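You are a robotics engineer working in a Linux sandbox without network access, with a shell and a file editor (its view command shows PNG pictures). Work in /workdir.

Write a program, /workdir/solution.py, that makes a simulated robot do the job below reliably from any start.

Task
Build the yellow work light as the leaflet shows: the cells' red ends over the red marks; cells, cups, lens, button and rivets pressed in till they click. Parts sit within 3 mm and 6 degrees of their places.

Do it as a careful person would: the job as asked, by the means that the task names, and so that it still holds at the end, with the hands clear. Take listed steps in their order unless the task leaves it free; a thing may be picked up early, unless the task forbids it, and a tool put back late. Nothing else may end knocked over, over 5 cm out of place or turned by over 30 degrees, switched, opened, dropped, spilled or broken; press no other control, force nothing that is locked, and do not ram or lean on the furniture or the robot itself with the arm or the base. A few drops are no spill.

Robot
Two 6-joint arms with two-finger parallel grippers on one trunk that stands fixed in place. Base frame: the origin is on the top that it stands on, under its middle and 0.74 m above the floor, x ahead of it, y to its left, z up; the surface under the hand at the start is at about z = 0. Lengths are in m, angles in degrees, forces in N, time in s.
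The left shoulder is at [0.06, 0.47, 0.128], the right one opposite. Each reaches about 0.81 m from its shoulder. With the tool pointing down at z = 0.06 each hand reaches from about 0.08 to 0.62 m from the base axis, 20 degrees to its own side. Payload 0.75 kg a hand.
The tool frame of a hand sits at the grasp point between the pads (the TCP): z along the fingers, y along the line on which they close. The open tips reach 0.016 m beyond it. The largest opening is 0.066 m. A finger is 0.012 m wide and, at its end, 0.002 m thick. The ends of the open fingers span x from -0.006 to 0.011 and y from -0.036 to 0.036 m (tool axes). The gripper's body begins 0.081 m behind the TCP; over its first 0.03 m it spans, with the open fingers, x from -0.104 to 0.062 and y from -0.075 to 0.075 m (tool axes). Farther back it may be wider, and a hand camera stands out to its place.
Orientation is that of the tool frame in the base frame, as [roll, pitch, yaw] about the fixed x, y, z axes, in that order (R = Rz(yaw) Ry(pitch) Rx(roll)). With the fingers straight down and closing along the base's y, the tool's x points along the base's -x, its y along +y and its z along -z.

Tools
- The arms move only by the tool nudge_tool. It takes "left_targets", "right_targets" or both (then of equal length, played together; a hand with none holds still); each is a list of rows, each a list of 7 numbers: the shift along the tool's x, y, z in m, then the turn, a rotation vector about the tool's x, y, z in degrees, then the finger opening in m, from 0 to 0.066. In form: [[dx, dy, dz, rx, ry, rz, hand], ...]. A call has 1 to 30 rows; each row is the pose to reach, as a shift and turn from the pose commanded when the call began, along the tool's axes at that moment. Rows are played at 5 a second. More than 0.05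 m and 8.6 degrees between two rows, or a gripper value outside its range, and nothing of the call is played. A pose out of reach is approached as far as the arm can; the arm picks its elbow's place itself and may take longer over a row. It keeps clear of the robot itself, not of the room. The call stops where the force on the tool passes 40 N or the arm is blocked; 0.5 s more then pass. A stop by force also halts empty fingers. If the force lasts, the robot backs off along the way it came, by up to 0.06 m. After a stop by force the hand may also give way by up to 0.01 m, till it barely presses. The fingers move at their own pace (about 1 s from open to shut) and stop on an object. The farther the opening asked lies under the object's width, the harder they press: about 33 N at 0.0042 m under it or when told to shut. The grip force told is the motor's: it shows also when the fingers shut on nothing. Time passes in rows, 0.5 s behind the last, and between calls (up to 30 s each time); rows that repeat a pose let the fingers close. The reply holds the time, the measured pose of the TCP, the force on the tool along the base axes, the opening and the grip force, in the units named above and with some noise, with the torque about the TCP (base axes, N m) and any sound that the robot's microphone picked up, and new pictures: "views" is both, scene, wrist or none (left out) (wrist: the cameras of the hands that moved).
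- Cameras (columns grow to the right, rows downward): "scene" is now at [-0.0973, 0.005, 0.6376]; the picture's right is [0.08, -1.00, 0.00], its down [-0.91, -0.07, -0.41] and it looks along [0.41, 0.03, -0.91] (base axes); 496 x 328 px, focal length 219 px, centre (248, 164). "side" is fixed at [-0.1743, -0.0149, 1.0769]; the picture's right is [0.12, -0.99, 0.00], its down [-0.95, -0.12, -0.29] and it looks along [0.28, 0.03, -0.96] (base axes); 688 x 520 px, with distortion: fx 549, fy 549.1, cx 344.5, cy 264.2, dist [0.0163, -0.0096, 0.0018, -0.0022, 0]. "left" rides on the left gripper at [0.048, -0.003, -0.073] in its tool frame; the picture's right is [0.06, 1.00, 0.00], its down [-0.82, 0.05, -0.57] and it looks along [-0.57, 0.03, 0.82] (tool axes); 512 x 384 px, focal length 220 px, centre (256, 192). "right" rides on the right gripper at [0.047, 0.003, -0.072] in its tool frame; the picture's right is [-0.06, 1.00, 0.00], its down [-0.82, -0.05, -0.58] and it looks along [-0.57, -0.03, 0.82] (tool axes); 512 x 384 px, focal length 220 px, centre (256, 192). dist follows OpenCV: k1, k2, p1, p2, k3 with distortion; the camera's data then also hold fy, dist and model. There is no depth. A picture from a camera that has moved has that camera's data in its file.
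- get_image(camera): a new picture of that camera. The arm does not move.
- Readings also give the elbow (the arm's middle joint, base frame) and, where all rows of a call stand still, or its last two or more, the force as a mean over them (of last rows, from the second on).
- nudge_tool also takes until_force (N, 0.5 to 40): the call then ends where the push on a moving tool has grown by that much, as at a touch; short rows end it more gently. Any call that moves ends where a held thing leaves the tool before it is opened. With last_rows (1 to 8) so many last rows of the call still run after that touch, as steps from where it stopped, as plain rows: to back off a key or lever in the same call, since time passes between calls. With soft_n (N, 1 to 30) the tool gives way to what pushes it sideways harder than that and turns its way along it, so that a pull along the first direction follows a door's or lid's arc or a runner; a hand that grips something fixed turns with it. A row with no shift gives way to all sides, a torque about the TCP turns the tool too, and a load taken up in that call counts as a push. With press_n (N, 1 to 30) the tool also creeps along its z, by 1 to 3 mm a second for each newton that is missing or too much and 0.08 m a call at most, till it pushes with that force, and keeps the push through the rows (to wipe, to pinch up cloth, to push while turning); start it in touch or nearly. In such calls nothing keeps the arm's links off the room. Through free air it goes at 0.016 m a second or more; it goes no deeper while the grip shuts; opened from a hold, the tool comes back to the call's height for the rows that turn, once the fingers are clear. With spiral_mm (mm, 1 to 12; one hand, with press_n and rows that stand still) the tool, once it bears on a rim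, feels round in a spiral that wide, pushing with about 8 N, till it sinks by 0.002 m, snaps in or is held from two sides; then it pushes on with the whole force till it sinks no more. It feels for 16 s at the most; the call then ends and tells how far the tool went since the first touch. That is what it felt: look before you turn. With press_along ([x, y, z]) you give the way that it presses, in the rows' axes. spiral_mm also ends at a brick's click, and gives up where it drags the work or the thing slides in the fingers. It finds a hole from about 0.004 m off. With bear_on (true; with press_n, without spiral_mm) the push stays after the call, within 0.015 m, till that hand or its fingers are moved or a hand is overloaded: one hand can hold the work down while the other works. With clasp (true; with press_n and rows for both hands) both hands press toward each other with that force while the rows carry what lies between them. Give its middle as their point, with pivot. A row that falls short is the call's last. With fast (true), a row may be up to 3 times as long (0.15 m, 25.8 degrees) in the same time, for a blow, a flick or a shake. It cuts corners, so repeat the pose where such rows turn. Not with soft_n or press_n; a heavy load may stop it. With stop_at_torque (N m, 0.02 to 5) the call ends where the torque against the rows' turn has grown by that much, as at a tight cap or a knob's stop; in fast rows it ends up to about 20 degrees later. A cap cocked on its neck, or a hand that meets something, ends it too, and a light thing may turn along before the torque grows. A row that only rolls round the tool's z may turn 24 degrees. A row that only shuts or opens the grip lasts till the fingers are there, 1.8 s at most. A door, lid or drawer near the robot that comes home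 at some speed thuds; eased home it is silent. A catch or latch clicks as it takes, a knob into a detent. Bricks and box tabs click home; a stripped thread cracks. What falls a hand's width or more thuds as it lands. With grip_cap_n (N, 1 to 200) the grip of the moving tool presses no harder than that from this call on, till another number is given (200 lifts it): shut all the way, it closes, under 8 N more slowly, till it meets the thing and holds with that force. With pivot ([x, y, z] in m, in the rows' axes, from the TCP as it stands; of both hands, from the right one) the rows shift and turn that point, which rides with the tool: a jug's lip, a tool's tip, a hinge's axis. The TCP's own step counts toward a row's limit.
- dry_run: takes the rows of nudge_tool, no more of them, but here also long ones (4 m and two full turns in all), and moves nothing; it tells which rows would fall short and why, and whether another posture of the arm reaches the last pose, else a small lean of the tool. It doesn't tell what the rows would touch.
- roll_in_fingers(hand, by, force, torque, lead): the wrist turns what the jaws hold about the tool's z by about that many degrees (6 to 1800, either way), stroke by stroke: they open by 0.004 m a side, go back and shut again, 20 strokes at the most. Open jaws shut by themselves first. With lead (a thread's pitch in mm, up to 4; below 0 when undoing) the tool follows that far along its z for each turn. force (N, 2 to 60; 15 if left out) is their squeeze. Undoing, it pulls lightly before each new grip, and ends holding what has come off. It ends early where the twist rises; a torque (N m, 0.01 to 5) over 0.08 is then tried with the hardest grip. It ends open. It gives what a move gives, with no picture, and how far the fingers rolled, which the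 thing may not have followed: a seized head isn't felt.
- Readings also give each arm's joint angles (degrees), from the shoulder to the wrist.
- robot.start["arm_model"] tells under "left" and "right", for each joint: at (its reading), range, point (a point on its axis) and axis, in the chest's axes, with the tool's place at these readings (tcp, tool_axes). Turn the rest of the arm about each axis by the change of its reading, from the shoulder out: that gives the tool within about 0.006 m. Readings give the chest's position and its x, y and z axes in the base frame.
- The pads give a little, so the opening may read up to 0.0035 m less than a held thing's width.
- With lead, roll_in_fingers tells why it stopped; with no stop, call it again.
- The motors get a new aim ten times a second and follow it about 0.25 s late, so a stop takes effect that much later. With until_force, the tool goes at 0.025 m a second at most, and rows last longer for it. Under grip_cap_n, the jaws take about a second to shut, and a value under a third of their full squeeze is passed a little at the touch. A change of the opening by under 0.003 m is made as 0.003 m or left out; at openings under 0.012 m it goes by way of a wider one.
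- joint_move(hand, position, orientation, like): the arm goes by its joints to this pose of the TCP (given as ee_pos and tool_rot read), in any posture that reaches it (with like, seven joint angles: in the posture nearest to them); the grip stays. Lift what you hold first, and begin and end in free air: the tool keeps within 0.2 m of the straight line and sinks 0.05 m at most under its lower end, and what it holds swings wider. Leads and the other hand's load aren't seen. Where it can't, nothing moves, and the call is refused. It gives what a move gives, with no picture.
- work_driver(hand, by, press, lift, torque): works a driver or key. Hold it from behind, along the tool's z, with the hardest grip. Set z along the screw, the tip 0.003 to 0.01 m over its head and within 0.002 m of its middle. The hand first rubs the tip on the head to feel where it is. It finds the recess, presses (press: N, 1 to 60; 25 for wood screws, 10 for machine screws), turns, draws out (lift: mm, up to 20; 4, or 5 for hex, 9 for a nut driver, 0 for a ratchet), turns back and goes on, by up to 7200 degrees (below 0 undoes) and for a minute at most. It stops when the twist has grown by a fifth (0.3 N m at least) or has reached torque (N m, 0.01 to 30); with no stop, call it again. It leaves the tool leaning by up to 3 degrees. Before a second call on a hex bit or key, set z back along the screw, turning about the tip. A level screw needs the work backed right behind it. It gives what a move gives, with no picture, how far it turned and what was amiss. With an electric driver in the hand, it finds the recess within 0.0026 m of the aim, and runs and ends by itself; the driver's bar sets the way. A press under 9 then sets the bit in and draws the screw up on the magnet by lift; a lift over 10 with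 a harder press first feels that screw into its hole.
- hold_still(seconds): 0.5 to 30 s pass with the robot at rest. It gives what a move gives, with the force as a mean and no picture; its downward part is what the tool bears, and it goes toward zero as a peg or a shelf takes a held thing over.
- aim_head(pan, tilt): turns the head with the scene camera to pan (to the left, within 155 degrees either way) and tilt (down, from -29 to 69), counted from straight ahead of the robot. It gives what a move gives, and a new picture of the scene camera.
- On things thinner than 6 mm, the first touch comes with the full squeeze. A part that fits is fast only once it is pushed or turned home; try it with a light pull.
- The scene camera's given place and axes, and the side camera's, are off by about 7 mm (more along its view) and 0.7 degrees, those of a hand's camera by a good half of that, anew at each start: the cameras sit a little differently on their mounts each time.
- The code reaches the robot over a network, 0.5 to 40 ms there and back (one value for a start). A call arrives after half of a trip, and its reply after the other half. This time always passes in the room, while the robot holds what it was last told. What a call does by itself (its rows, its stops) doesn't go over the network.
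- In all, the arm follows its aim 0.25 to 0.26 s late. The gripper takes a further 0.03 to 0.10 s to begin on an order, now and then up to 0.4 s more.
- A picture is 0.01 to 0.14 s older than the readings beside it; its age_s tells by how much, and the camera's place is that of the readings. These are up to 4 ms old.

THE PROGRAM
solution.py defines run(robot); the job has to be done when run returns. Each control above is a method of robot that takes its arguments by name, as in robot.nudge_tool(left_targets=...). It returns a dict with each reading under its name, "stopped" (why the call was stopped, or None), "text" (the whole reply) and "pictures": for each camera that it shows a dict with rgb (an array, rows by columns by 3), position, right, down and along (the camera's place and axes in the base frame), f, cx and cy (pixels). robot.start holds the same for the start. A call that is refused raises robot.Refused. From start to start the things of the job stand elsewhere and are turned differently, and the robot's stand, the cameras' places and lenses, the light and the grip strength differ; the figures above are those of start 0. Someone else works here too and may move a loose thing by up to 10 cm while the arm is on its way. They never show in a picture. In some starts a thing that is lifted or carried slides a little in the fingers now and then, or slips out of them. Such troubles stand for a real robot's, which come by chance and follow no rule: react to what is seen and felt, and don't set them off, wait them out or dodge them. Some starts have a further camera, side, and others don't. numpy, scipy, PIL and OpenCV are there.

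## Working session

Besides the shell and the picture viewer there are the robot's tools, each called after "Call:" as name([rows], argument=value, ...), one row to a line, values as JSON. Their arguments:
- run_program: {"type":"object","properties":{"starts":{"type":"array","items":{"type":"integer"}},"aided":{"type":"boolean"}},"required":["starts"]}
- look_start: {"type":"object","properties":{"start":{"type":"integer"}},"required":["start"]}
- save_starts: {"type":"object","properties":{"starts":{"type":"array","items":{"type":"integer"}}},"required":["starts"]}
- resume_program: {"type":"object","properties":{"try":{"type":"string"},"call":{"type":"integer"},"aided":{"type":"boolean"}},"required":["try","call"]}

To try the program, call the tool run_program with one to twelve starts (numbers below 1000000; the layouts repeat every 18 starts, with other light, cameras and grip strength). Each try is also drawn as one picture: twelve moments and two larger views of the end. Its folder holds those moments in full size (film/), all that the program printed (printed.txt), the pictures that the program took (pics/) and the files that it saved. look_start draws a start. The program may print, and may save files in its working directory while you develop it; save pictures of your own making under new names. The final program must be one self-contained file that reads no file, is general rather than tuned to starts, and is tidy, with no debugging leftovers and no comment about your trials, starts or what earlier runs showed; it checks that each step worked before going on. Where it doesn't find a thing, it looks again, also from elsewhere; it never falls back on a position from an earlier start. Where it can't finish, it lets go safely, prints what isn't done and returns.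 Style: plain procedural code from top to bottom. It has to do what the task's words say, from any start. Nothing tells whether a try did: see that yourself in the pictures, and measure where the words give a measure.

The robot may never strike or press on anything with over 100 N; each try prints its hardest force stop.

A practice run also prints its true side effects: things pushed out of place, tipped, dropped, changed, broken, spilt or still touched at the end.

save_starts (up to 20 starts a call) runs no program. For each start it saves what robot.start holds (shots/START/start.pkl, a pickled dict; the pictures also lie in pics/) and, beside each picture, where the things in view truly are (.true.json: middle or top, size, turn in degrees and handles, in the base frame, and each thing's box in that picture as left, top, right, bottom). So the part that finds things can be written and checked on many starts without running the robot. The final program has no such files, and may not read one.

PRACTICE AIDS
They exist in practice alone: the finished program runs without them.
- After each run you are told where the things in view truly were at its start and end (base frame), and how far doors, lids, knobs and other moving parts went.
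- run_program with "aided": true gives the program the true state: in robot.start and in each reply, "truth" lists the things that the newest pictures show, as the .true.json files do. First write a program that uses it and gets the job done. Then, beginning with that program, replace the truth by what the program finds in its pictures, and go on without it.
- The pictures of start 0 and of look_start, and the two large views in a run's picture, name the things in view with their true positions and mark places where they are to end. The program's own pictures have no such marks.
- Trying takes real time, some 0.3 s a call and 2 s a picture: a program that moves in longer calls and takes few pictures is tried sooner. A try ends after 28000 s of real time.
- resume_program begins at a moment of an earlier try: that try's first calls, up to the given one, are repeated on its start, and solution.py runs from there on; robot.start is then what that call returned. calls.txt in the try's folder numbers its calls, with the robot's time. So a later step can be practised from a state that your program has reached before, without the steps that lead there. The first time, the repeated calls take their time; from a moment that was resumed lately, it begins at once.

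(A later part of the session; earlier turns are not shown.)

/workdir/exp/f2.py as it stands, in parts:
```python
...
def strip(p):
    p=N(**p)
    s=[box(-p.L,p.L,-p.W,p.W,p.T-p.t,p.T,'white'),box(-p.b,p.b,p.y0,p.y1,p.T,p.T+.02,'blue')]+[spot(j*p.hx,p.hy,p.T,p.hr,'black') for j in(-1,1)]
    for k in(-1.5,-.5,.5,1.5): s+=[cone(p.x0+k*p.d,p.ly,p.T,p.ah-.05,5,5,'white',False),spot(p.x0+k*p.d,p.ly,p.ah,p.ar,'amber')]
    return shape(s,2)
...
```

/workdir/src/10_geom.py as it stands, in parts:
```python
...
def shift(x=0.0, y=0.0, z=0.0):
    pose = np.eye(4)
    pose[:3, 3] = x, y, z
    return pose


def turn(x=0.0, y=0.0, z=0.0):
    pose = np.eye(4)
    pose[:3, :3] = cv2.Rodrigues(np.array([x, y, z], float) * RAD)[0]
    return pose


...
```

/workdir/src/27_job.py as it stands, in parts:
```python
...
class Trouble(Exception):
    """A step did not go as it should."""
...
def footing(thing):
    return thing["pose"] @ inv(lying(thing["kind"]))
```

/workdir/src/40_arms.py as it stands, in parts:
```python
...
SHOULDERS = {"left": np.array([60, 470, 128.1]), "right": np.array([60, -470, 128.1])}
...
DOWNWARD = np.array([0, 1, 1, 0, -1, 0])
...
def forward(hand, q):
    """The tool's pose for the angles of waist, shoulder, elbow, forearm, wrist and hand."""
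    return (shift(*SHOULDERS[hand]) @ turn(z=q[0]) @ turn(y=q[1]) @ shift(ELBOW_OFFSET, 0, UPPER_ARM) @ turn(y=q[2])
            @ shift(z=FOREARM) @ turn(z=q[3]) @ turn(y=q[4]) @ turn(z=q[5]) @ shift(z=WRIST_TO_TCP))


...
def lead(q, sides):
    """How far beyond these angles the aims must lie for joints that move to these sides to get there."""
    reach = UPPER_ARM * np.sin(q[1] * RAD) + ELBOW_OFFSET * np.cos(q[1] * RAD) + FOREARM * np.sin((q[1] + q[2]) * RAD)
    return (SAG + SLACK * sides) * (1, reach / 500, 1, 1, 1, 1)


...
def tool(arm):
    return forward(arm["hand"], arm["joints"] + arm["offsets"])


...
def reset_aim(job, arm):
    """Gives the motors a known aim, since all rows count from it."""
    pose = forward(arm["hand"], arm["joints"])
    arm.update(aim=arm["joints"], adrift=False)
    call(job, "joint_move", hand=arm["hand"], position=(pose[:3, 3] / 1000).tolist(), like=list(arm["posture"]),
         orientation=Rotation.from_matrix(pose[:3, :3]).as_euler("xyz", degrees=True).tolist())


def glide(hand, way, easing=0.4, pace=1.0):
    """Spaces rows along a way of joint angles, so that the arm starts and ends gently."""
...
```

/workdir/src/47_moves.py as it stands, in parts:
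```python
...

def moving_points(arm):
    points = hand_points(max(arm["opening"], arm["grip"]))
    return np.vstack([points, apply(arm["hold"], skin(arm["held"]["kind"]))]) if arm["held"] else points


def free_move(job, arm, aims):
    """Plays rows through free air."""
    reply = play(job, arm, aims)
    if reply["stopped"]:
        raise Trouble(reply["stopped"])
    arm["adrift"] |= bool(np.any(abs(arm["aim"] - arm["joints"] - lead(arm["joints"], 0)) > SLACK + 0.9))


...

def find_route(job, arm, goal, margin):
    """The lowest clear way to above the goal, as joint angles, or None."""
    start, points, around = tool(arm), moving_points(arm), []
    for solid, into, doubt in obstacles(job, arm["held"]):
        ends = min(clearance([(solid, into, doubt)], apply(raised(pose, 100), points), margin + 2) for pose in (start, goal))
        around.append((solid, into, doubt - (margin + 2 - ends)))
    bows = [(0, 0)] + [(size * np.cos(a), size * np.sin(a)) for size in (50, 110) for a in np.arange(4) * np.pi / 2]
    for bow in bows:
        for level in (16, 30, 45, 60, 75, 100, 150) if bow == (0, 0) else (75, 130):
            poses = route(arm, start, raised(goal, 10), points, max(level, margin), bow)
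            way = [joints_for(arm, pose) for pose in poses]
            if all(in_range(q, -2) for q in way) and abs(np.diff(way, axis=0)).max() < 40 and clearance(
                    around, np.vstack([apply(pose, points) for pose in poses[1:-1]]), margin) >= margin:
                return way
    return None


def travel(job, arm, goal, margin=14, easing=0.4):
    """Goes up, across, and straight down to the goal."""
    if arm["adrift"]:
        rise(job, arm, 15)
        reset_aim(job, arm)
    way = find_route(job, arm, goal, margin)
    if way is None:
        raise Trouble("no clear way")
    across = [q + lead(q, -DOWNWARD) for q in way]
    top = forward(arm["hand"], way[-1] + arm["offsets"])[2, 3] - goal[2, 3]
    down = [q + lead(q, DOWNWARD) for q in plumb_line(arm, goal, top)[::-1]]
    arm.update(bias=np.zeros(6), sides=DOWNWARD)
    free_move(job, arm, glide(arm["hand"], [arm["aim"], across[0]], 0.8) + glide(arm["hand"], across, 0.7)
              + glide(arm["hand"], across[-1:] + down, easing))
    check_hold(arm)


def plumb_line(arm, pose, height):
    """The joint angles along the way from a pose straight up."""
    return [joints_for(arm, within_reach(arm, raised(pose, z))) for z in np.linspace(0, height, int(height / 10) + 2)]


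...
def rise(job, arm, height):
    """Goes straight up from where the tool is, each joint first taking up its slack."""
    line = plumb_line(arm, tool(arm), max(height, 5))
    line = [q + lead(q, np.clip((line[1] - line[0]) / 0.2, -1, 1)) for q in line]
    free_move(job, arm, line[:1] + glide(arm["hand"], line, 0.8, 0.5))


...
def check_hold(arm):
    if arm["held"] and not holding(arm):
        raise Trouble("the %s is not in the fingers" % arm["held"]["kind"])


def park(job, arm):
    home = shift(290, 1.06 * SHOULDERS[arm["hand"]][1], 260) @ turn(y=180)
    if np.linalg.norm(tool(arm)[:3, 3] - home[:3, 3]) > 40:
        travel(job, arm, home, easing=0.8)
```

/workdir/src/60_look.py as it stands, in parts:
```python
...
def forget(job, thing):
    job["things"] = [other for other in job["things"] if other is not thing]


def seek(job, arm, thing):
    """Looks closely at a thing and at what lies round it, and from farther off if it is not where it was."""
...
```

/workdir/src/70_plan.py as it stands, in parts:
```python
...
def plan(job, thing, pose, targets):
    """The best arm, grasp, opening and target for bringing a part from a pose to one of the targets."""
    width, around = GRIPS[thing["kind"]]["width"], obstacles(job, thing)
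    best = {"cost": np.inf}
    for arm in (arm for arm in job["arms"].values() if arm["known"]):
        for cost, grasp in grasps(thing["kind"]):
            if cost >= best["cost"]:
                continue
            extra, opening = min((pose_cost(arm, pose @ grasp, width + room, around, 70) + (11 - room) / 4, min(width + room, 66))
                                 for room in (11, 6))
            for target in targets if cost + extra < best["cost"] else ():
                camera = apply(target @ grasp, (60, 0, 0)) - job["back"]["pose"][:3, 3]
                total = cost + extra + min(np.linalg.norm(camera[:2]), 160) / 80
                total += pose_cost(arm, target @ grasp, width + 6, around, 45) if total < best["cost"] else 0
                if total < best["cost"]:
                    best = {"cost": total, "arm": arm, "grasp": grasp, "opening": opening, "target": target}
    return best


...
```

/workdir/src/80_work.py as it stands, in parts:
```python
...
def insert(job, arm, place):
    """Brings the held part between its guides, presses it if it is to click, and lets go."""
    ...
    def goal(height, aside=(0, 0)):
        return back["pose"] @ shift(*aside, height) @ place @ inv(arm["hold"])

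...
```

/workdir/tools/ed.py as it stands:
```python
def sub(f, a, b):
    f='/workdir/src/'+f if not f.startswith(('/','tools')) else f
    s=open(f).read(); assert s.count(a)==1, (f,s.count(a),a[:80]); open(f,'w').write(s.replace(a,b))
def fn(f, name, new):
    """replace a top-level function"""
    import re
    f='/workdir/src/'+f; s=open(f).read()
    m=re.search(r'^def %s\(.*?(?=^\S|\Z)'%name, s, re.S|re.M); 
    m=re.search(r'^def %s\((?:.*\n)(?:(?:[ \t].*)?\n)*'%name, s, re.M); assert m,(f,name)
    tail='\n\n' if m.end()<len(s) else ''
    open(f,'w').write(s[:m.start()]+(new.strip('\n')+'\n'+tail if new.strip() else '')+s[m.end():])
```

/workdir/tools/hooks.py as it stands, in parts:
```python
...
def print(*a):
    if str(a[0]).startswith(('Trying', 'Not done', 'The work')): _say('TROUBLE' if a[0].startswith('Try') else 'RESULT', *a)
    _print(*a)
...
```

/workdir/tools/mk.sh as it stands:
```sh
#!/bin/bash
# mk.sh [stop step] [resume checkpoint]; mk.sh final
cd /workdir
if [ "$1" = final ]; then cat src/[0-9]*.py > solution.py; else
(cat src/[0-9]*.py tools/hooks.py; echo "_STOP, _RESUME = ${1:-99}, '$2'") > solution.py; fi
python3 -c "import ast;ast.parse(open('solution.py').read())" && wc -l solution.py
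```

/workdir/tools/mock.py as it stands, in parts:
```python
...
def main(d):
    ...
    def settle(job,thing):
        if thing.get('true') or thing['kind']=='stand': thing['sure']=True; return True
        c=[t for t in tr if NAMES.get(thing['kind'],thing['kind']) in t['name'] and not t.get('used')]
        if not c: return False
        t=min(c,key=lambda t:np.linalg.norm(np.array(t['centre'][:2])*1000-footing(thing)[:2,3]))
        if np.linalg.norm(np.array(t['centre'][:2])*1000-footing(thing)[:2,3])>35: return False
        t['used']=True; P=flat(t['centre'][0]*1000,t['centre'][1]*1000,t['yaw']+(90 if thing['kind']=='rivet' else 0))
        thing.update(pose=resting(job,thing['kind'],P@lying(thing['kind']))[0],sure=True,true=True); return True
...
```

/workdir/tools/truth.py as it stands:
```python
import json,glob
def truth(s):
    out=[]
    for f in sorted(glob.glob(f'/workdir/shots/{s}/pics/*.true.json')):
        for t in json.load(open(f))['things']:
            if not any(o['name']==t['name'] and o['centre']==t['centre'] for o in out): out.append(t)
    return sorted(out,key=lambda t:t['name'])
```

View /workdir/v/a.png

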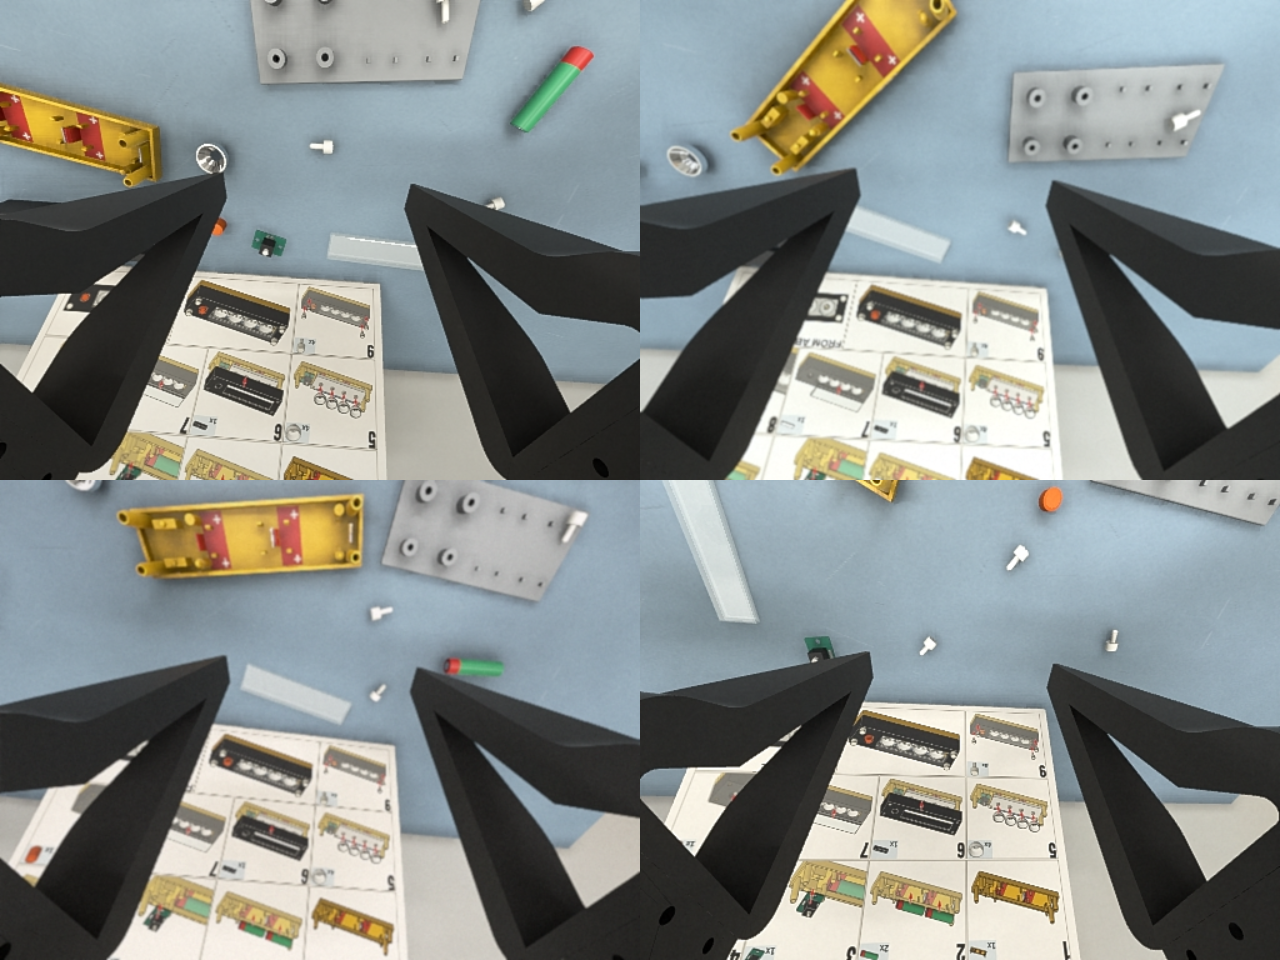

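```bash
cd /workdir && python3 - <<'E'
import sys; sys.path.insert(0,'tools')
from ed import *
sub('tools/mock.py',"(90 if thing['kind']=='rivet' else 0))","(90 if thing['kind']=='rivet' else 0))@shift(-7*(thing['kind']=='rivet'))")
sub('70_plan.py',"""                total = cost + extra + min(np.linalg.norm(camera[:2]), 160) / 80
""","""                total = cost + extra + min(np.linalg.norm(camera[:2]), 160) / 80 + 5 * ((target @ grasp)[2, 0] < -0.6)
""")
fn('47_moves.py','travel','''
def travel(job, arm, goal, margin=14, easing=0.4):
    """Goes up, across, and straight down to the goal, if need be by way of the arm's home."""
    if arm["adrift"]:
        rise(job, arm, 15)
        reset_aim(job, arm)
    way = find_route(job, arm, tool(arm), goal, margin)
    if way is None:
        legs = [find_route(job, arm, *ends, margin) for ends in ((tool(arm), home(arm)), (home(arm), goal))]
        if None in legs:
            raise Trouble("no clear way")
        way = legs[0] + legs[1]
    across = [q + lead(q, -DOWNWARD) for q in way]
    top = forward(arm["hand"], way[-1] + arm["offsets"])[2, 3] - goal[2, 3]
    down = [q + lead(q, DOWNWARD) for q in plumb_line(arm, goal, top)[::-1]]
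    arm.update(bias=np.zeros(6), sides=DOWNWARD)
    free_move(job, arm, glide(arm["hand"], [arm["aim"], across[0]], 0.8) + glide(arm["hand"], across, 0.7)
              + glide(arm["hand"], across[-1:] + down, easing))
    check_hold(arm)
''')
sub('47_moves.py','def find_route(job, arm, goal, margin):','def find_route(job, arm, start, goal, margin):')
sub('47_moves.py','start, points, around = tool(arm), moving_points(arm), []','points, around = moving_points(arm), []')
fn('47_moves.py','park','''
def park(job, arm):
    if np.linalg.norm(tool(arm)[:3, 3] - home(arm)[:3, 3]) > 40:
        travel(job, arm, home(arm), easing=0.8)
''')
sub('47_moves.py','def moving_points(arm):','''def home(arm):
    return shift(290, 1.06 * SHOULDERS[arm["hand"]][1], 260) @ turn(y=180)


def moving_points(arm):''')
E
grep -n "home" src/*.py | head -20
python3 - <<'E'
import sys; sys.path.insert(0,'/workdir/tools')
from truth import truth
import pickle,glob
# true yaw convention of rivets vs. the program's finding in run 016
import re
for l in open('/workdir/runs/016_start23/trace.txt'):
    if 'fit rivet' in l: print(l[:150].strip()); 
print([(t['centre'],t['yaw']) for t in truth(5) if 'rivet' in t['name']])
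E
```

```text
src/47_moves.py:11:def home(arm):
src/47_moves.py:70:    """Goes up, across, and straight down to the goal, if need be by way of the arm's home."""
src/47_moves.py:76:        legs = [find_route(job, arm, *ends, margin) for ends in ((tool(arm), home(arm)), (home(arm), goal))]
src/47_moves.py:159:    if np.linalg.norm(tool(arm)[:3, 3] - home(arm)[:3, 3]) > 40:
src/47_moves.py:160:        travel(job, arm, home(arm), easing=0.8)
src/80_work.py:29:        thing["home"] = thing["pose"]
src/80_work.py:67:    for spots in chain([[thing["home"]]], islice(free_spots(job, thing, job["back"]["pose"]), 10)):
src/80_work.py:215:def lies_home(job, view, thing, seat):
src/80_work.py:241:    done = job["clicks"] > clicks if FITS[kind]["clicks"] else lies_home(job, view, thing, seat)
25    55   fit rivet r28 s0.70 n19 step [ -0.   18.9  28.9 113.4   0.    0. ] at [ 89.   87.   -0.  113.4] 0.2s
27    59   fit rivet r28 s0.67 n23 step [  0.  -14.1  15.  -78.6  -0.    0. ] at [422.9 151.3   0.  -78.6] 0.1s
105   201   fit rivet r28 s0.88 n23 step [-0.   9.5  6.  29.3 -0.  -0. ] at [435.4 207.8  -0.   29.3] 0.2s
587  1049   fit rivet r28 s0.89 n31 step [ -0.  -13.2  17.6 -74.5  -0.    0. ] at [120.  284.2  -0.  -74.5] 0.2s
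590  1058   fit rivet r9 s0.90 n42 step [-0.  -0.2  0.5  0.   0.  -0. ] at [119.7 284.6  -0.  -74.5] 0.0s
607  1084   fit rivet r12 s0.90 n38 step [ 0.   1.6  0.2  0.1 -0.  -0. ] at [171.5 180.6   0.  -89.9] 0.0s
609  1086   fit rivet r28 s0.86 n30 step [-0.   0.2  0.  -0.1 -0.  -0. ] at [171.7 180.6   0.  -90. ] 0.2s
613  1097   fit rivet r9 s0.89 n41 step [-0.1 -0.7 -0.2 -0.3  0.   0. ] at [171.1 180.5  -0.1 -90.3] 0.0s
664  1181   fit rivet r28 s0.89 n34 step [ 0.1 -0.3 -0.4 -1.   0.   0. ] at [ 88.8  87.3   0.  112.5] 0.2s
668  1192   fit rivet r9 s0.66 n29 step [-0.1  0.5  0.7 -0.5  0.  -0. ] at [ 88.5  86.4  -0.1 112. ] 0.0s
708  1260   fit rivet r28 s0.91 n36 step [ 0.   0.2 -0.6  0.3 -0.  -0. ] at [435.9 208.2  -0.   29.7] 0.2s
711  1267   fit rivet r9 s0.89 n43 step [-0.1 -0.1  0.2 -0.7  0.   0. ] at [435.6 208.2  -0.1  29. ] 0.0s
759  1347   fit rivet r28 s0.81 n30 step [ 0.  -0.  -0.1  1.5  0.  -0. ] at [422.4 151.    0.  -77.1] 0.2s
763  1358   fit rivet r9 s0.85 n38 step [-0.1 -0.4 -0.1  0.3  0.  -0. ] at [422.  150.8  -0.1 -76.8] 0.0s
[([0.085, 0.093, 0.006], 127.0), ([0.423, 0.142, 0.006], -15.0), ([0.441, 0.21, 0.006], -60.0), ([0.121, 0.277, 0.006], -104.0)]
```

```bash
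cd /workdir && python3 - <<'E'
import sys; sys.path.insert(0,'tools')
from ed import *
fn('60_look.py','inspect','''
def inspect(job, arm, thing):
    """Makes sure of a loose thing. One that is not there, or never was where a hand can go, is forgotten."""
    try:
        found = seek(job, arm, thing)
    except Trouble:
        if thing["sure"]:
            raise
        found = False
    if not found:
        forget(job, thing)
        job["refuted"].append((thing["kind"], footing(thing)[:2, 3]))
    return found
''')
E
(OMP_NUM_THREADS=1 python3 tools/mock.py 13 & OMP_NUM_THREADS=1 python3 tools/mock.py 4; wait) | cut -c1-400; tools/mk.sh
```

```text
4 sim837 cpu20 [238. -36.  15.] views55 bacL4 views52 celL2 celL3 swiL1 strR1 cupR1 cupL1 cupL1 cupR1 froR1 lenL6 butL5 rivL3 rivL2 rivR10 rivR13 rivL11 rivL11 [The work light is built.]
13 sim854 cpu22 [238.  36. -15.] views51 lenL3 bacL2 views37 celL10 celL3 swiL1 strR1 cupR1 cupL1 cupR4 cupR1 froR1 lenL6 butL4 rivL13 rivL15 rivL8 rivL12 rivL2 rivL11 [The work light is built.]
1924 solution.py
```

Call:
run_program(starts=[36,37,38,39,40,41,42,43], aided=true)

```text
start 36: the program ran to its end; ended at 868 s after 420 calls; force stops 0; side effects: none; picture: runs/017_start36/film.png
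truly, at the start (base frame, m): work light back middle [0.325, -0.036, 0.022], turned -90.0 degrees; switch board middle [0.17, 0.152, 0.012], turned -168.0 degrees; lamp strip middle [0.297, -0.383, 0.006], turned 84.0 degrees; work light front middle [0.378, -0.296, 0.017], turned -93.0 degrees; lithium cell middle [0.161, 0.041, 0.009], turned -40.0 degrees; lithium cell middle [0.086, 0.139, 0.009], turned 151.0 degrees; beam cup middle [0.428, -0.112, 0.008], turned -114.0 degrees; beam cup middle [0.475, -0.358, 0.008], turned -175.0 degrees; beam cup middle [0.193, -0.353, 0.008], turned 179.0 degrees; beam cup middle [0.051, -0.259, 0.008], turned -10.0 degrees; bar lens middle [0.432, 0.115, 0.006], turned 61.0 degrees; rubber button middle [0.384, 0.225, 0.009], turned 130.0 degrees; push rivet middle [0.086, 0.344, 0.006], turned 54.0 degrees; push rivet middle [0.336, 0.332, 0.006], turned -4.0 degrees; push rivet middle [0.316, 0.141, 0.006], turned -115.0 degrees; push rivet middle [0.328, 0.151, 0.006], turned 24.0 degrees
truly, at the end (base frame, m): work light back middle [0.247, -0.037, 0.022], turned 14.0 degrees; switch board middle [0.32, -0.019, 0.034], turned -166.0 degrees; lamp strip middle [0.23, -0.041, 0.025], turned 14.0 degrees; work light front middle [0.248, -0.037, 0.031], turned 14.0 degrees; lithium cell middle [0.261, -0.034, 0.014], turned 14.0 degrees; lithium cell middle [0.19, -0.051, 0.014], turned 14.0 degrees; beam cup middle [0.28, -0.029, 0.036], turned -159.0 degrees; beam cup middle [0.247, -0.037, 0.036], turned -160.0 degrees; beam cup middle [0.181, -0.053, 0.036], turned -31.0 degrees; beam cup middle [0.214, -0.045, 0.036], turned 65.0 degrees; bar lens middle [0.232, -0.041, 0.051], turned -166.0 degrees; rubber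 button middle [0.32, -0.019, 0.049], turned -171.0 degrees; push rivet middle [0.086, 0.344, 0.006], turned 54.0 degrees; push rivet middle [0.336, 0.332, 0.006], turned -4.0 degrees; push rivet middle [0.316, 0.141, 0.006], turned -115.0 degrees; push rivet middle [0.328, 0.151, 0.006], turned 24.0 degrees
Trying again: the rivet cannot be gripped
Trying again: the rivet cannot be gripped
Trying again: the rivet cannot be gripped
Trying again: the rivet cannot be gripped
Trying again: the rivet cannot be gripped
Trying again: the rivet cannot be gripped
Trying again: the rivet cannot be gripped
Not done: rivet, rivet, rivet, rivet
420   868 END cpu 174

start 37: the program ran to its end; ended at 818 s after 422 calls; force stops 0; side effects: none; picture: runs/017_start37/film.png
truly, at the start (base frame, m): work light back middle [0.362, -0.215, 0.022], turned -103.0 degrees; switch board middle [0.493, -0.003, 0.012], turned -18.0 degrees; lamp strip middle [0.363, -0.432, 0.006], turned 1.0 degrees; work light front middle [0.48, -0.214, 0.017], turned -91.0 degrees; lithium cell middle [0.312, 0.254, 0.009], turned 157.0 degrees; lithium cell middle [0.551, 0.255, 0.009], turned 30.0 degrees; beam cup middle [0.187, -0.103, 0.008], turned -22.0 degrees; beam cup middle [0.384, -0.052, 0.008], turned -5.0 degrees; beam cup middle [0.22, -0.388, 0.008], turned 120.0 degrees; beam cup middle [0.118, -0.204, 0.008], turned -44.0 degrees; bar lens middle [0.493, 0.144, 0.006], turned -94.0 degrees; rubber button middle [0.468, -0.062, 0.009], turned 13.0 degrees; push rivet middle [0.246, 0.22, 0.006], turned -169.0 degrees; push rivet middle [0.257, 0.149, 0.012], turned 16.0 degrees; push rivet middle [0.368, 0.059, 0.006], turned -150.0 degrees; push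 rivet middle [0.423, 0.247, 0.006], turned -113.0 degrees
truly, at the end (base frame, m): work light back middle [0.249, 0.5, 0.028], turned -87.0 degrees; switch board middle [0.479, 0.363, 0.012], turned 163.0 degrees; lamp strip middle [0.369, -0.432, 0.006], turned 1.0 degrees; work light front middle [0.48, -0.214, 0.017], turned -91.0 degrees; lithium cell middle [0.238, 0.558, 0.028], turned -88.0 degrees; lithium cell middle [0.242, 0.486, 0.028], turned -87.0 degrees; beam cup middle [0.187, -0.103, 0.008], turned -22.0 degrees; beam cup middle [0.384, -0.052, 0.008], turned -5.0 degrees; beam cup middle [0.22, -0.388, 0.008], turned 120.0 degrees; beam cup middle [0.118, -0.204, 0.008], turned -44.0 degrees; bar lens middle [0.493, 0.144, 0.006], turned -94.0 degrees; rubber button middle [0.468, -0.062, 0.009], turned 13.0 degrees; push rivet middle [0.246, 0.22, 0.006], turned -169.0 degrees; push rivet middle [0.257, 0.149, 0.012], turned 16.0 degrees; push rivet middle [0.368, 0.059, 0.006], turned -150.0 degrees; push rivet middle [0.423, 0.247, 0.006], turned -113.0 degrees
Trying again: the light is not where it was
Trying again: the light is not where it was
Trying again: the light is not where it was
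Trying again: the light is not where it was
Trying again: the light is not where it was
Trying again: the light is not where it was
Trying again: the light is not where it was
Not done: strip, cup, cup, cup, cup, front, lens, button, rivet, rivet, rivet, rivet
422   818 END cpu 57

start 38: the program ran to its end; ended at 1143 s after 660 calls; force stops 0; side effects: none; picture: runs/017_start38/film.png
truly, at the start (base frame, m): work light back middle [0.316, 0.074, 0.022], turned 87.0 degrees; switch board middle [0.395, 0.318, 0.012], turned -108.0 degrees; lamp strip middle [0.189, -0.087, 0.006], turned -92.0 degrees; work light front middle [0.507, -0.199, 0.017], turned 32.0 degrees; lithium cell middle [0.176, 0.31, 0.009], turned -67.0 degrees; lithium cell middle [0.327, 0.242, 0.009], turned -50.0 degrees; beam cup middle [0.166, 0.043, 0.008], turned -5.0 degrees; beam cup middle [0.243, 0.16, 0.008], turned 149.0 degrees; beam cup middle [0.409, -0.005, 0.008], turned 141.0 degrees; beam cup middle [0.304, -0.132, 0.008], turned 138.0 degrees; bar lens middle [0.472, 0.166, 0.006], turned -82.0 degrees; rubber button middle [0.383, 0.15, 0.009], turned 132.0 degrees; push rivet middle [0.482, 0.426, 0.006], turned 137.0 degrees; push rivet middle [0.456, 0.31, 0.006], turned 67.0 degrees; push rivet middle [0.387, 0.429, 0.006], turned 43.0 degrees; push rivet middle [0.398, 0.372, 0.006], turned 24.0 degrees
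truly, at the end (base frame, m): work light back middle [0.247, 0.035, 0.022], turned -14.0 degrees; switch board middle [0.319, 0.016, 0.034], turned -14.0 degrees; lamp strip middle [0.231, 0.039, 0.025], turned -14.0 degrees; work light front middle [0.247, 0.035, 0.031], turned -14.0 degrees; lithium cell middle [0.19, 0.049, 0.014], turned -14.0 degrees; lithium cell middle [0.261, 0.031, 0.013], turned -14.0 degrees; beam cup middle [0.181, 0.052, 0.036], turned -125.0 degrees; beam cup middle [0.214, 0.044, 0.036], turned 30.0 degrees; beam cup middle [0.28, 0.027, 0.036], turned -151.0 degrees; beam cup middle [0.247, 0.035, 0.036], turned 94.0 degrees; bar lens middle [0.231, 0.039, 0.051], turned 166.0 degrees; rubber button middle [0.319, 0.016, 0.049], turned 161.0 degrees; push rivet middle [0.336, -0.007, 0.046], turned 60.0 degrees; push rivet middle [0.345, 0.03, 0.046], turned 34.0 degrees; push rivet middle [0.159, 0.077, 0.046], turned 135.0 degrees; push rivet middle [0.15, 0.04, 0.046], turned 141.0 degrees
Trying again: the lens has moved
The work light is built.
660  1142 END cpu 40

start 39: the program ran to its end; ended at 1204 s after 665 calls; force stops 0; side effects: none; picture: runs/017_start39/film.png
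truly, at the start (base frame, m): work light back middle [0.244, 0.138, 0.022], turned 4.0 degrees; switch board middle [0.471, 0.184, 0.012], turned 139.0 degrees; lamp strip middle [0.132, -0.164, 0.006], turned 141.0 degrees; work light front middle [0.372, -0.312, 0.017], turned -95.0 degrees; lithium cell middle [0.36, 0.509, 0.009], turned 9.0 degrees; lithium cell middle [0.293, 0.389, 0.012], turned 163.0 degrees; beam cup middle [0.394, 0.007, 0.008], turned 61.0 degrees; beam cup middle [0.398, 0.099, 0.008], turned 42.0 degrees; beam cup middle [0.282, -0.092, 0.008], turned -140.0 degrees; beam cup middle [0.317, -0.019, 0.008], turned -71.0 degrees; bar lens middle [0.472, -0.084, 0.006], turned -104.0 degrees; rubber button middle [0.255, 0.023, 0.009], turned 75.0 degrees; push rivet middle [0.295, 0.046, 0.006], turned -160.0 degrees; push rivet middle [0.476, 0.233, 0.006], turned 58.0 degrees; push rivet middle [0.486, 0.091, 0.006], turned -10.0 degrees; push rivet middle [0.336, 0.231, 0.006], turned 41.0 degrees
truly, at the end (base frame, m): work light back middle [0.246, 0.138, 0.022], turned 5.0 degrees; switch board middle [0.32, 0.144, 0.034], turned -175.0 degrees; lamp strip middle [0.229, 0.137, 0.025], turned 5.0 degrees; work light front middle [0.246, 0.138, 0.031], turned 5.0 degrees; lithium cell middle [0.26, 0.139, 0.014], turned 5.0 degrees; lithium cell middle [0.187, 0.133, 0.013], turned 5.0 degrees; beam cup middle [0.28, 0.141, 0.036], turned 159.0 degrees; beam cup middle [0.212, 0.136, 0.036], turned -74.0 degrees; beam cup middle [0.178, 0.133, 0.036], turned 118.0 degrees; beam cup middle [0.246, 0.139, 0.036], turned -36.0 degrees; bar lens middle [0.229, 0.137, 0.051], turned 5.0 degrees; rubber button middle [0.32,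 0.144, 0.049], turned 140.0 degrees; push rivet middle [0.343, 0.127, 0.046], turned -145.0 degrees; push rivet middle [0.34, 0.165, 0.046], turned -89.0 degrees; push rivet middle [0.152, 0.111, 0.046], turned 136.0 degrees; parts stand middle [0.363, 0.367, 0.011], turned -86.0 degrees
Trying again: the cup has moved
The work light is built.
665  1204 END cpu 38

start 40: the program ran to its end; ended at 1202 s after 678 calls; force stops 0; side effects: none; picture: runs/017_start40/film.png
truly, at the start (base frame, m): work light back middle [0.272, 0.086, 0.022], turned -89.0 degrees; switch board middle [0.201, 0.191, 0.012], turned 70.0 degrees; lamp strip middle [0.154, -0.246, 0.006], turned -163.0 degrees; work light front middle [0.39, -0.155, 0.017], turned 104.0 degrees; lithium cell middle [0.403, 0.228, 0.009], turned -175.0 degrees; lithium cell middle [0.396, 0.48, 0.009], turned -28.0 degrees; beam cup middle [0.355, 0.146, 0.008], turned -16.0 degrees; beam cup middle [0.301, -0.098, 0.008], turned -68.0 degrees; beam cup middle [0.116, 0.076, 0.008], turned 122.0 degrees; beam cup middle [0.305, -0.348, 0.008], turned -168.0 degrees; bar lens middle [0.409, 0.075, 0.006], turned -89.0 degrees; rubber button middle [0.217, 0.434, 0.009], turned -98.0 degrees; push rivet middle [0.198, 0.237, 0.006], turned 60.0 degrees; push rivet middle [0.428, 0.429, 0.006], turned -29.0 degrees; push rivet middle [0.2, 0.077, 0.006], turned -121.0 degrees; push rivet middle [0.102, 0.274, 0.006], turned -154.0 degrees
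truly, at the end (base frame, m): work light back middle [0.25, -0.026, 0.022], turned -165.0 degrees; switch board middle [0.179, -0.046, 0.034], turned 15.0 degrees; lamp strip middle [0.267, -0.022, 0.025], turned -165.0 degrees; work light front middle [0.251, -0.026, 0.031], turned -165.0 degrees; lithium cell middle [0.237, -0.03, 0.013], turned -164.0 degrees; lithium cell middle [0.307, -0.011, 0.014], turned -165.0 degrees; beam cup middle [0.251, -0.026, 0.036], turned -105.0 degrees; beam cup middle [0.218, -0.035, 0.036], turned 66.0 degrees; beam cup middle [0.284, -0.018, 0.036], turned 63.0 degrees; beam cup middle [0.317, -0.009, 0.036], turned 177.0 degrees; bar lens middle [0.267, -0.022, 0.051], turned 15.0 degrees; rubber button middle [0.179, -0.046, 0.049], turned 115.0 degrees; push rivet middle [0.338, 0.017, 0.046], turned 72.0 degrees; push rivet middle [0.153, -0.033, 0.046], turned 73.0 degrees; push rivet middle [0.163, -0.07, 0.046], turned 107.0 degrees; push rivet middle [0.348, -0.019, 0.046], turned -59.0 degrees
The work light is built.
678  1202 END cpu 39

start 41: the program ran to its end; ended at 1155 s after 643 calls; force stops 0; side effects: none; picture: runs/017_start41/film.png
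truly, at the start (base frame, m): work light back middle [0.293, 0.061, 0.022], turned -94.0 degrees; switch board middle [0.198, 0.463, 0.012], turned -99.0 degrees; lamp strip middle [0.148, 0.064, 0.006], turned -96.0 degrees; work light front middle [0.389, -0.186, 0.017], turned -103.0 degrees; lithium cell middle [0.208, 0.153, 0.009], turned -89.0 degrees; lithium cell middle [0.377, 0.212, 0.009], turned -35.0 degrees; beam cup middle [0.181, -0.161, 0.008], turned -24.0 degrees; beam cup middle [0.518, -0.264, 0.008], turned -129.0 degrees; beam cup middle [0.207, -0.295, 0.008], turned 109.0 degrees; beam cup middle [0.283, -0.097, 0.008], turned -121.0 degrees; bar lens middle [0.4, 0.021, 0.006], turned 54.0 degrees; rubber button middle [0.474, 0.35, 0.009], turned 174.0 degrees; push rivet middle [0.085, 0.093, 0.006], turned 127.0 degrees; push rivet middle [0.423, 0.142, 0.006], turned -15.0 degrees; push rivet middle [0.441, 0.209, 0.006], turned -60.0 degrees; push rivet middle [0.121, 0.277, 0.006], turned -104.0 degrees
truly, at the end (base frame, m): work light back middle [0.237, -0.026, 0.022], turned -150.0 degrees; switch board middle [0.173, -0.064, 0.034], turned 30.0 degrees; lamp strip middle [0.251, -0.018, 0.025], turned -150.0 degrees; work light front middle [0.237, -0.026, 0.031], turned -150.0 degrees; lithium cell middle [0.288, 0.004, 0.013], turned -150.0 degrees; lithium cell middle [0.225, -0.033, 0.013], turned -150.0 degrees; beam cup middle [0.266, -0.009, 0.036], turned -54.0 degrees; beam cup middle [0.207, -0.044, 0.036], turned -174.0 degrees; beam cup middle [0.295, 0.008, 0.036], turned 66.0 degrees; beam cup middle [0.237, -0.027, 0.036], turned -135.0 degrees; bar lens middle [0.251, -0.018, 0.051], turned -150.0 degrees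; rubber button middle [0.173, -0.064, 0.049], turned 40.0 degrees; push rivet middle [0.329, 0.006, 0.046], turned -48.0 degrees; push rivet middle [0.163, -0.091, 0.046], turned 83.0 degrees; push rivet middle [0.144, -0.058, 0.046], turned -180.0 degrees; push rivet middle [0.31, 0.039, 0.046], turned 58.0 degrees
Trying again: the rivet has moved
The work light is built.
643  1155 END cpu 38

start 42: the program ran to its end; ended at 1168 s after 642 calls; force stops 1, the hardest at 44 N; side effects: none; picture: runs/017_start42/film.png
truly, at the start (base frame, m): work light back middle [0.309, 0.009, 0.022], turned -50.0 degrees; switch board middle [0.474, 0.373, 0.012], turned 173.0 degrees; lamp strip middle [0.288, -0.254, 0.006], turned 149.0 degrees; work light front middle [0.485, -0.17, 0.017], turned 94.0 degrees; lithium cell middle [0.248, 0.436, 0.009], turned 168.0 degrees; lithium cell middle [0.136, 0.139, 0.009], turned 26.0 degrees; beam cup middle [0.392, -0.163, 0.008], turned -89.0 degrees; beam cup middle [0.134, -0.027, 0.008], turned 122.0 degrees; beam cup middle [0.401, -0.242, 0.008], turned -171.0 degrees; beam cup middle [0.448, -0.348, 0.008], turned 142.0 degrees; bar lens middle [0.473, 0.036, 0.006], turned 69.0 degrees; rubber button middle [0.289, 0.516, 0.009], turned 12.0 degrees; push rivet middle [0.448, 0.261, 0.006], turned 45.0 degrees; push rivet middle [0.49, 0.26, 0.006], turned 21.0 degrees; push rivet middle [0.459, 0.188, 0.006], turned 98.0 degrees; push rivet middle [0.329, 0.32, 0.012], turned 121.0 degrees
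truly, at the end (base frame, m): work light back middle [0.235, 0.04, 0.022], turned 167.0 degrees; switch board middle [0.163, 0.057, 0.034], turned -13.0 degrees; lamp strip middle [0.252, 0.037, 0.025], turned 167.0 degrees; work light front middle [0.236, 0.04, 0.031], turned 167.0 degrees; lithium cell middle [0.293, 0.027, 0.014], turned 167.0 degrees; lithium cell middle [0.221, 0.043, 0.014], turned 167.0 degrees; beam cup middle [0.202, 0.048, 0.036], turned 33.0 degrees; beam cup middle [0.235, 0.04, 0.036], turned 169.0 degrees; beam cup middle [0.268, 0.033, 0.036], turned 161.0 degrees; beam cup middle [0.301, 0.026, 0.036], turned 115.0 degrees; bar lens middle [0.252, 0.036, 0.051], turned 167.0 degrees; rubber button middle [0.163, 0.057, 0.049], turned 163.0 degrees; push rivet middle [0.325, 0.001, 0.046], turned 33.0 degrees; push rivet middle [0.146, 0.08, 0.046], turned 108.0 degrees; push rivet middle [0.137, 0.043, 0.046], turned 127.0 degrees; push rivet middle [0.333, 0.038, 0.046], turned 33.0 degrees
Trying again: the lens has moved
The work light is built.
642  1168 END cpu 36

start 43: the program ran to its end; ended at 771 s after 412 calls; force stops 0; side effects: none; picture: runs/017_start43/film.png
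truly, at the start (base frame, m): work light back middle [0.271, 0.1, 0.022], turned -79.0 degrees; switch board middle [0.214, 0.513, 0.012], turned -101.0 degrees; lamp strip middle [0.193, -0.239, 0.006], turned 79.0 degrees; work light front middle [0.337, -0.293, 0.017], turned -95.0 degrees; lithium cell middle [0.363, 0.368, 0.009], turned -86.0 degrees; lithium cell middle [0.123, 0.084, 0.009], turned 57.0 degrees; beam cup middle [0.143, -0.076, 0.008], turned 143.0 degrees; beam cup middle [0.18, 0.048, 0.008], turned 86.0 degrees; beam cup middle [0.193, 0.098, 0.008], turned 91.0 degrees; beam cup middle [0.241, -0.046, 0.008], turned -95.0 degrees; bar lens middle [0.434, 0.161, 0.006], turned 76.0 degrees; rubber button middle [0.052, 0.285, 0.009], turned -69.0 degrees; push rivet middle [0.317, 0.242, 0.006], turned 23.0 degrees; push rivet middle [0.218, 0.397, 0.012], turned -3.0 degrees; push rivet middle [0.123, 0.023, 0.006], turned 157.0 degrees; push rivet middle [0.413, 0.265, 0.006], turned 64.0 degrees
truly, at the end (base frame, m): work light back middle [0.272, 0.098, 0.022], turned -79.0 degrees; switch board middle [0.287, 0.026, 0.034], turned -79.0 degrees; lamp strip middle [0.269, 0.115, 0.025], turned -79.0 degrees; work light front middle [0.272, 0.099, 0.031], turned -79.0 degrees; lithium cell middle [0.275, 0.084, 0.013], turned -79.0 degrees; lithium cell middle [0.261, 0.156, 0.014], turned -79.0 degrees; beam cup middle [0.266, 0.131, 0.036], turned -57.0 degrees; beam cup middle [0.273, 0.098, 0.036], turned 112.0 degrees; beam cup middle [0.259, 0.164, 0.036], turned -108.0 degrees; beam cup middle [0.279, 0.065, 0.036], turned -99.0 degrees; bar lens middle [0.434, 0.161, 0.006], turned 76.0 degrees; rubber button middle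 [0.052, 0.285, 0.009], turned -69.0 degrees; push rivet middle [0.317, 0.242, 0.006], turned 23.0 degrees; push rivet middle [0.218, 0.397, 0.012], turned -3.0 degrees; push rivet middle [0.123, 0.023, 0.006], turned 157.0 degrees; push rivet middle [0.413, 0.265, 0.006], turned 64.0 degrees
Trying again: the strip has moved
Not done: lens, button, rivet, rivet, rivet, rivet
412   771 END cpu 44
```

```bash
cd /workdir; ls runs | grep 017; for s in 36 37 38 39 40 41 42 43; do echo "== $s"; grep -E "TROUBLE|RESULT|TEXT|feel| tamp|CRASH|False" runs/017_start$s/trace.txt | grep -v "heard: snap" | sed 's/  */ /g' | cut -c1-150 | head -24; done
```

```text
017_start36
017_start37
017_start38
017_start39
017_start40
017_start41
017_start42
017_start43
== 36
 23 54 site [238. -36. 15.] [(40, 'cell', False)]
226 410 hold False step [-0. -0. -0. -0. -0. -0.] open 28.0
255 457 hold False step [-0. -0. -0. -0. -0. -0.] open 28.8
283 498 hold False step [-0. -0. -0. -0. -0. -0.] open 28.8
407 703 TROUBLE Trying again: the rivet cannot be gripped
409 726 TROUBLE Trying again: the rivet cannot be gripped
411 751 TROUBLE Trying again: the rivet cannot be gripped
413 776 TROUBLE Trying again: the rivet cannot be gripped
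415 799 TROUBLE Trying again: the rivet cannot be gripped
417 821 TROUBLE Trying again: the rivet cannot be gripped
419 844 TROUBLE Trying again: the rivet cannot be gripped
420 868 RESULT Not done: rivet, rivet, rivet, rivet
== 37
 23 55 site [226. -60. 15.] [(-15, 'cup', False), (15, 'stand', False), (37, 'cup', False)]
 25 62 site [226. -60. 15.] [(-13, 'cup', True), (15, 'stand', False), (37, 'cup', False)]
156 314 TEXT heard: thud, thud, thud
172 339 TROUBLE Trying again: the light is not where it was
210 412 TROUBLE Trying again: the light is not where it was
248 485 TROUBLE Trying again: the light is not where it was
285 557 TROUBLE Trying again: the light is not where it was
322 630 TROUBLE Trying again: the light is not where it was
361 704 TROUBLE Trying again: the light is not where it was
401 778 TROUBLE Trying again: the light is not where it was
422 818 RESULT Not done: strip, cup, cup, cup, cup, front, lens, button, rivet, rivet, rivet, rivet
== 38
 22 52 site [238. 36. 165.] [(-24, 'cup', False), (36, 'strip', False)]
250 453 hold False step [-0. -0. -0. -0. -0. -0.] open 28.4
283 507 hold False step [-0. -0. -0. -0. -0. -0.] open 28.4
368 657 TROUBLE Trying again: the lens has moved
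481 842 tamp back [0.245, 0.038, 0.022] -14.0 | cup[34.9 0.5 36. ] y-137 t0; cup[ 1. 0.2 36. ] y108 t0; lens[-16.5 0. 51. ] y-180 t0; button[74.5 -1. 
511 896 hold False step [-0. -0. -0. -0. -0. -0.] open 10.8
520 910 hold False step [-0. -0. -0. -0. -0. -0.] open 10.8
526 922 TEXT the left tool went since the first touch: [-0.0004, 0.0007, -0.0101] | stopped in row 2 (left hand): it sank and bears again, or is held 
526 922 feel moved [-0.4 0.5 -9.9 -0.3 -0.2 0.3] F [-0.6 1.6 8.2]
530 927 tamp back [0.247, 0.036, 0.022] -14.0 | cup[ 0. 0. 36.] y108 t0; lens[-17.5 -0.2 51. ] y-180 t0; button[74.2 -0. 49. ] y175 t0; rivet[-96.5 19
582 1016 hold False step [-0. -0. -0. -0. -0. -0.] open 10.8
591 1029 tamp back [0.247, 0.036, 0.022] -14.0 | lens[-17.5 -0.2 51. ] y-180 t0; button[74.2 -0. 49. ] y175 t0; rivet[ 95.5 -19.5 47. ] y74 t0; rivet[
639 1111 TEXT the left tool went since the first touch: [0.0006, 0.0006, -0.0059] | stopped in row 2 (left hand): it sank and bears again, or is held 
639 1111 feel moved [ 0.7 0.3 -5.5 0. -0. 0.2] F [-3. 4.1 8.6]
643 1116 tamp back [0.247, 0.035, 0.022] -14.0 | button[74.2 -0. 49. ] y175 t0; rivet[ 96.5 -19.2 46. ] y74 t0; rivet[96.3 18.9 47. ] y48 t0; rivet[-9
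660 1142 RESULT The work light is built.
== 39
206 390 hold False step [-0. -0. -0. -0. -0. -0.] open 28.9
259 480 TROUBLE Trying again: the cup has moved
267 494 inspect cup False
429 780 tamp back [0.244, 0.139, 0.022] 4.0 | cup[34.1 -0.4 36. ] y154 t0; cup[-33.1 -0.7 36. ] y-78 t0; cup[-67.2 -0.3 36. ] y114 t0; cup[ 0. 0. 36.]
519 930 tamp back [0.245, 0.139, 0.022] 4.0 | cup[-68.3 -1.2 36. ] y114 t0; cup[-0.1 -1. 36. ] y-41 t0; lens[-17.1 -0.8 51. ] y0 t0; button[74.2 -0.2 
560 999 tamp back [0.245, 0.138, 0.022] 5.0 | cup[ 0. -0. 36.] y-42 t0; lens[-17. 0.5 51. ] y0 t0; button[74.2 -0.5 49. ] y134 t0; rivet[-96.7 19.5 47
585 1046 hold False step [-0. -0. -0. -0. -0. -0.] open 10.9
594 1060 tamp back [0.245, 0.138, 0.022] 5.0 | cup[ 0. -0. 36.] y-41 t0; lens[-17. 0.5 51. ] y0 t0; button[74.2 -0.5 49. ] y134 t0; rivet[ 95.6 -20.4 
637 1141 hold False step [-0. -0. -0. -0. -0. -0.] open 10.9
643 1169 TEXT the right tool went since the first touch: [0.0, 0.0024, 0.0]
643 1169 feel moved [ 1.3 1.9 -11.1 0.7 0.4 -2.6] F [ 1.1 -0.1 9.3]
647 1174 tamp back [0.246, 0.138, 0.022] 5.0 | lens[-18. 0.6 51. ] y0 t0; button[73.2 -0.4 49. ] y135 t0; rivet[ 95.7 -19.4 46. ] y-150 t0; rivet[96. 
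665 1204 RESULT The work light is built.
== 40
 22 51 site [250. -24. 15.] [(28, 'front', False), (30, 'lens', False)]
 25 59 site [250. -24. 15.] [(25, 'front', True), (30, 'lens', False)]
259 476 hold False step [-0. -0. -0. -0. -0. -0.] open 28.1
289 527 hold False step [-0. -0. -0. -0. -0. -0.] open 28.3
399 726 TEXT the left tool went since the first touch: [0.0011, 0.0019, -0.0002]
399 726 feel moved [ 1. 1.7 -0.1 -0.6 0.4 -0.8] F [-2. 1.1 9.8]
495 882 hold False step [-0. -0. -0. -0. -0. -0.] open 10.8
501 895 TEXT the left tool went since the first touch: [-0.0009, 0.0018, -0.0059] | stopped in row 2 (left hand): it sank and bears again, or is held 
501 895 feel moved [-1. 1.6 -5.4 -0.5 -0. 0.2] F [-0.4 2.2 8.8]
505 900 tamp back [0.25, -0.025, 0.022] -166.0 | cup[-35.2 -0.5 36. ] y-132 t0; cup[-69.1 -0.3 36. ] y-18 t0; lens[-17.5 0.2 51. ] y-180 t0; button[73
562 1002 hold False step [-0. -0. -0. -0. -0. -0.] open 10.8
569 1011 tamp back [0.25, -0.025, 0.022] -166.0 | cup[-69.1 -0.3 36. ] y-18 t0; lens[-16.5 -0. 51. ] y-180 t0; button[73.5 1.3 49. ] y-80 t0; rivet[-9
620 1098 tamp back [0.25, -0.025, 0.022] -165.0 | lens[-17.5 0.5 51. ] y-180 t0; button[73.5 -0. 49. ] y-81 t0; rivet[-96.1 -18.8 46. ] y-123 t0; rive
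666 1176 tamp back [0.25, -0.026, 0.022] -165.0 | button[73.8 0.9 49. ] y-80 t0; rivet[-96.1 -18.8 46. ] y-123 t0; rivet[ 95.5 -18.3 46. ] y-122 t0; r
678 1202 RESULT The work light is built.
== 41
 22 52 site [226. -24. 30.] [(16, 'strip', False), (35, 'lens', False)]
 24 56 site [238. -24. 30.] [(19, 'strip', True), (25, 'lens', False)]
242 443 hold False step [-0. -0. -0. -0. -0. -0.] open 28.5
391 709 TEXT the left tool went since the first touch: [-0.0004, 0.0006, -0.0007]
391 709 feel moved [-0.7 0.6 -0.6 -0.5 0.2 0.6] F [-0. -0.2 9.2]
400 719 tamp back [0.236, -0.025, 0.022] -150.0 | cup[-33.1 0.6 36. ] y95 t0; cup[34.5 -0.3 36. ] y-25 t0; cup[-67.6 0.9 36. ] y-144 t0; cup[ 0. 0. 36
487 866 hold False step [-0. -0. -0. -0. -0. -0.] open 10.9
496 881 tamp back [0.236, -0.025, 0.022] -150.0 | cup[-67.6 0.9 36. ] y-144 t0; cup[ 0. 0. 36.] y14 t0; lens[-17.9 1.1 51. ] y0 t0; button[73.9 0. 49.
539 960 tamp back [0.236, -0.025, 0.022] -150.0 | cup[ 0.5 0.9 36. ] y14 t0; lens[-16.1 0.1 51. ] y0 t0; button[73.9 0. 49. ] y-170 t0; rivet[-96. 19.
561 1002 TROUBLE Trying again: the rivet has moved
593 1060 tamp back [0.236, -0.025, 0.022] -150.0 | lens[-17. 0.6 51. ] y0 t0; button[73.9 0. 49. ] y-170 t0; rivet[-96. 19.7 46. ] y101 t0; rivet[ 96.
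633 1132 tamp back [0.237, -0.026, 0.022] -150.0 | button[74.4 0.9 49. ] y-170 t0; rivet[-95.7 18.3 46. ] y102 t0; rivet[97.1 20.2 47. ] y-127 t0; riv
643 1155 RESULT The work light is built.
== 42
222 410 hold False step [-0. -0. -0. -0. -0. -0.] open 28.8
278 502 hold False step [-0. -0. -0. -0. -0. -0.] open 28.6
332 600 TROUBLE Trying again: the lens has moved
376 696 TEXT the right tool went since the first touch: [-0.0003, -0.0005, -0.0008]
376 696 feel moved [-0.2 -0.6 -0.5 0.3 -0.1 1.4] F [-1.3 -3.9 9.8]
385 707 tamp back [0.236, 0.039, 0.022] 167.0 | cup[34. -0.4 36. ] y-135 t0; cup[ 0. -0. 36.] y1 t0; cup[-34. 0.4 36. ] y-7 t0; cup[-67.7 -0.2 36. ] y
398 725 TEXT stopped in row 3 (right hand): the force on the tool passed its limit at 44 N (the readings are from after the stop); the commanded pose 
483 881 hold False step [-0. -0. -0. -0. -0. -0.] open 11.0
492 895 tamp back [0.237, 0.039, 0.022] 167.0 | cup[-32.8 -0.4 36. ] y-7 t0; cup[-66.7 -0. 36. ] y-53 t0; lens[-16.5 0.3 51. ] y0 t0; button[74. -0.4 
525 955 tamp back [0.234, 0.041, 0.022] 167.0 | cup[-68.4 -1.4 36. ] y-53 t0; lens[-17.2 -0.9 51. ] y0 t0; button[73. -0.6 49. ] y-4 t0; rivet[-96.7 1
586 1064 tamp back [0.235, 0.041, 0.022] 167.0 | lens[-17.5 0.1 51. ] y0 t0; button[74. -0.4 49. ] y-4 t0; rivet[-95.7 19. 46. ] y-134 t0; rivet[ 95.7
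628 1141 tamp back [0.235, 0.04, 0.022] 167.0 | button[74. -0.4 49. ] y-4 t0; rivet[-95.5 18. 46. ] y-134 t0; rivet[ 95.7 -19. 46. ] y-59 t0; rivet[95
642 1168 RESULT The work light is built.
== 43
 50 116 inspect cell False
 86 179 inspect cell False
 95 198 inspect cell False
163 320 TROUBLE Trying again: the strip has moved
246 473 hold False step [-0. -0. -0. -0. -0. -0.] open 27.7
320 593 hold False step [-0. -0. -0. -0. -0. -0.] open 28.1
373 683 inspect lens False
379 697 inspect lens False
387 712 inspect lens False
393 726 inspect lens False
399 739 inspect lens False
405 753 inspect lens False
411 766 inspect lens False
412 771 RESULT Not done: lens, button, rivet, rivet, rivet, rivet
```

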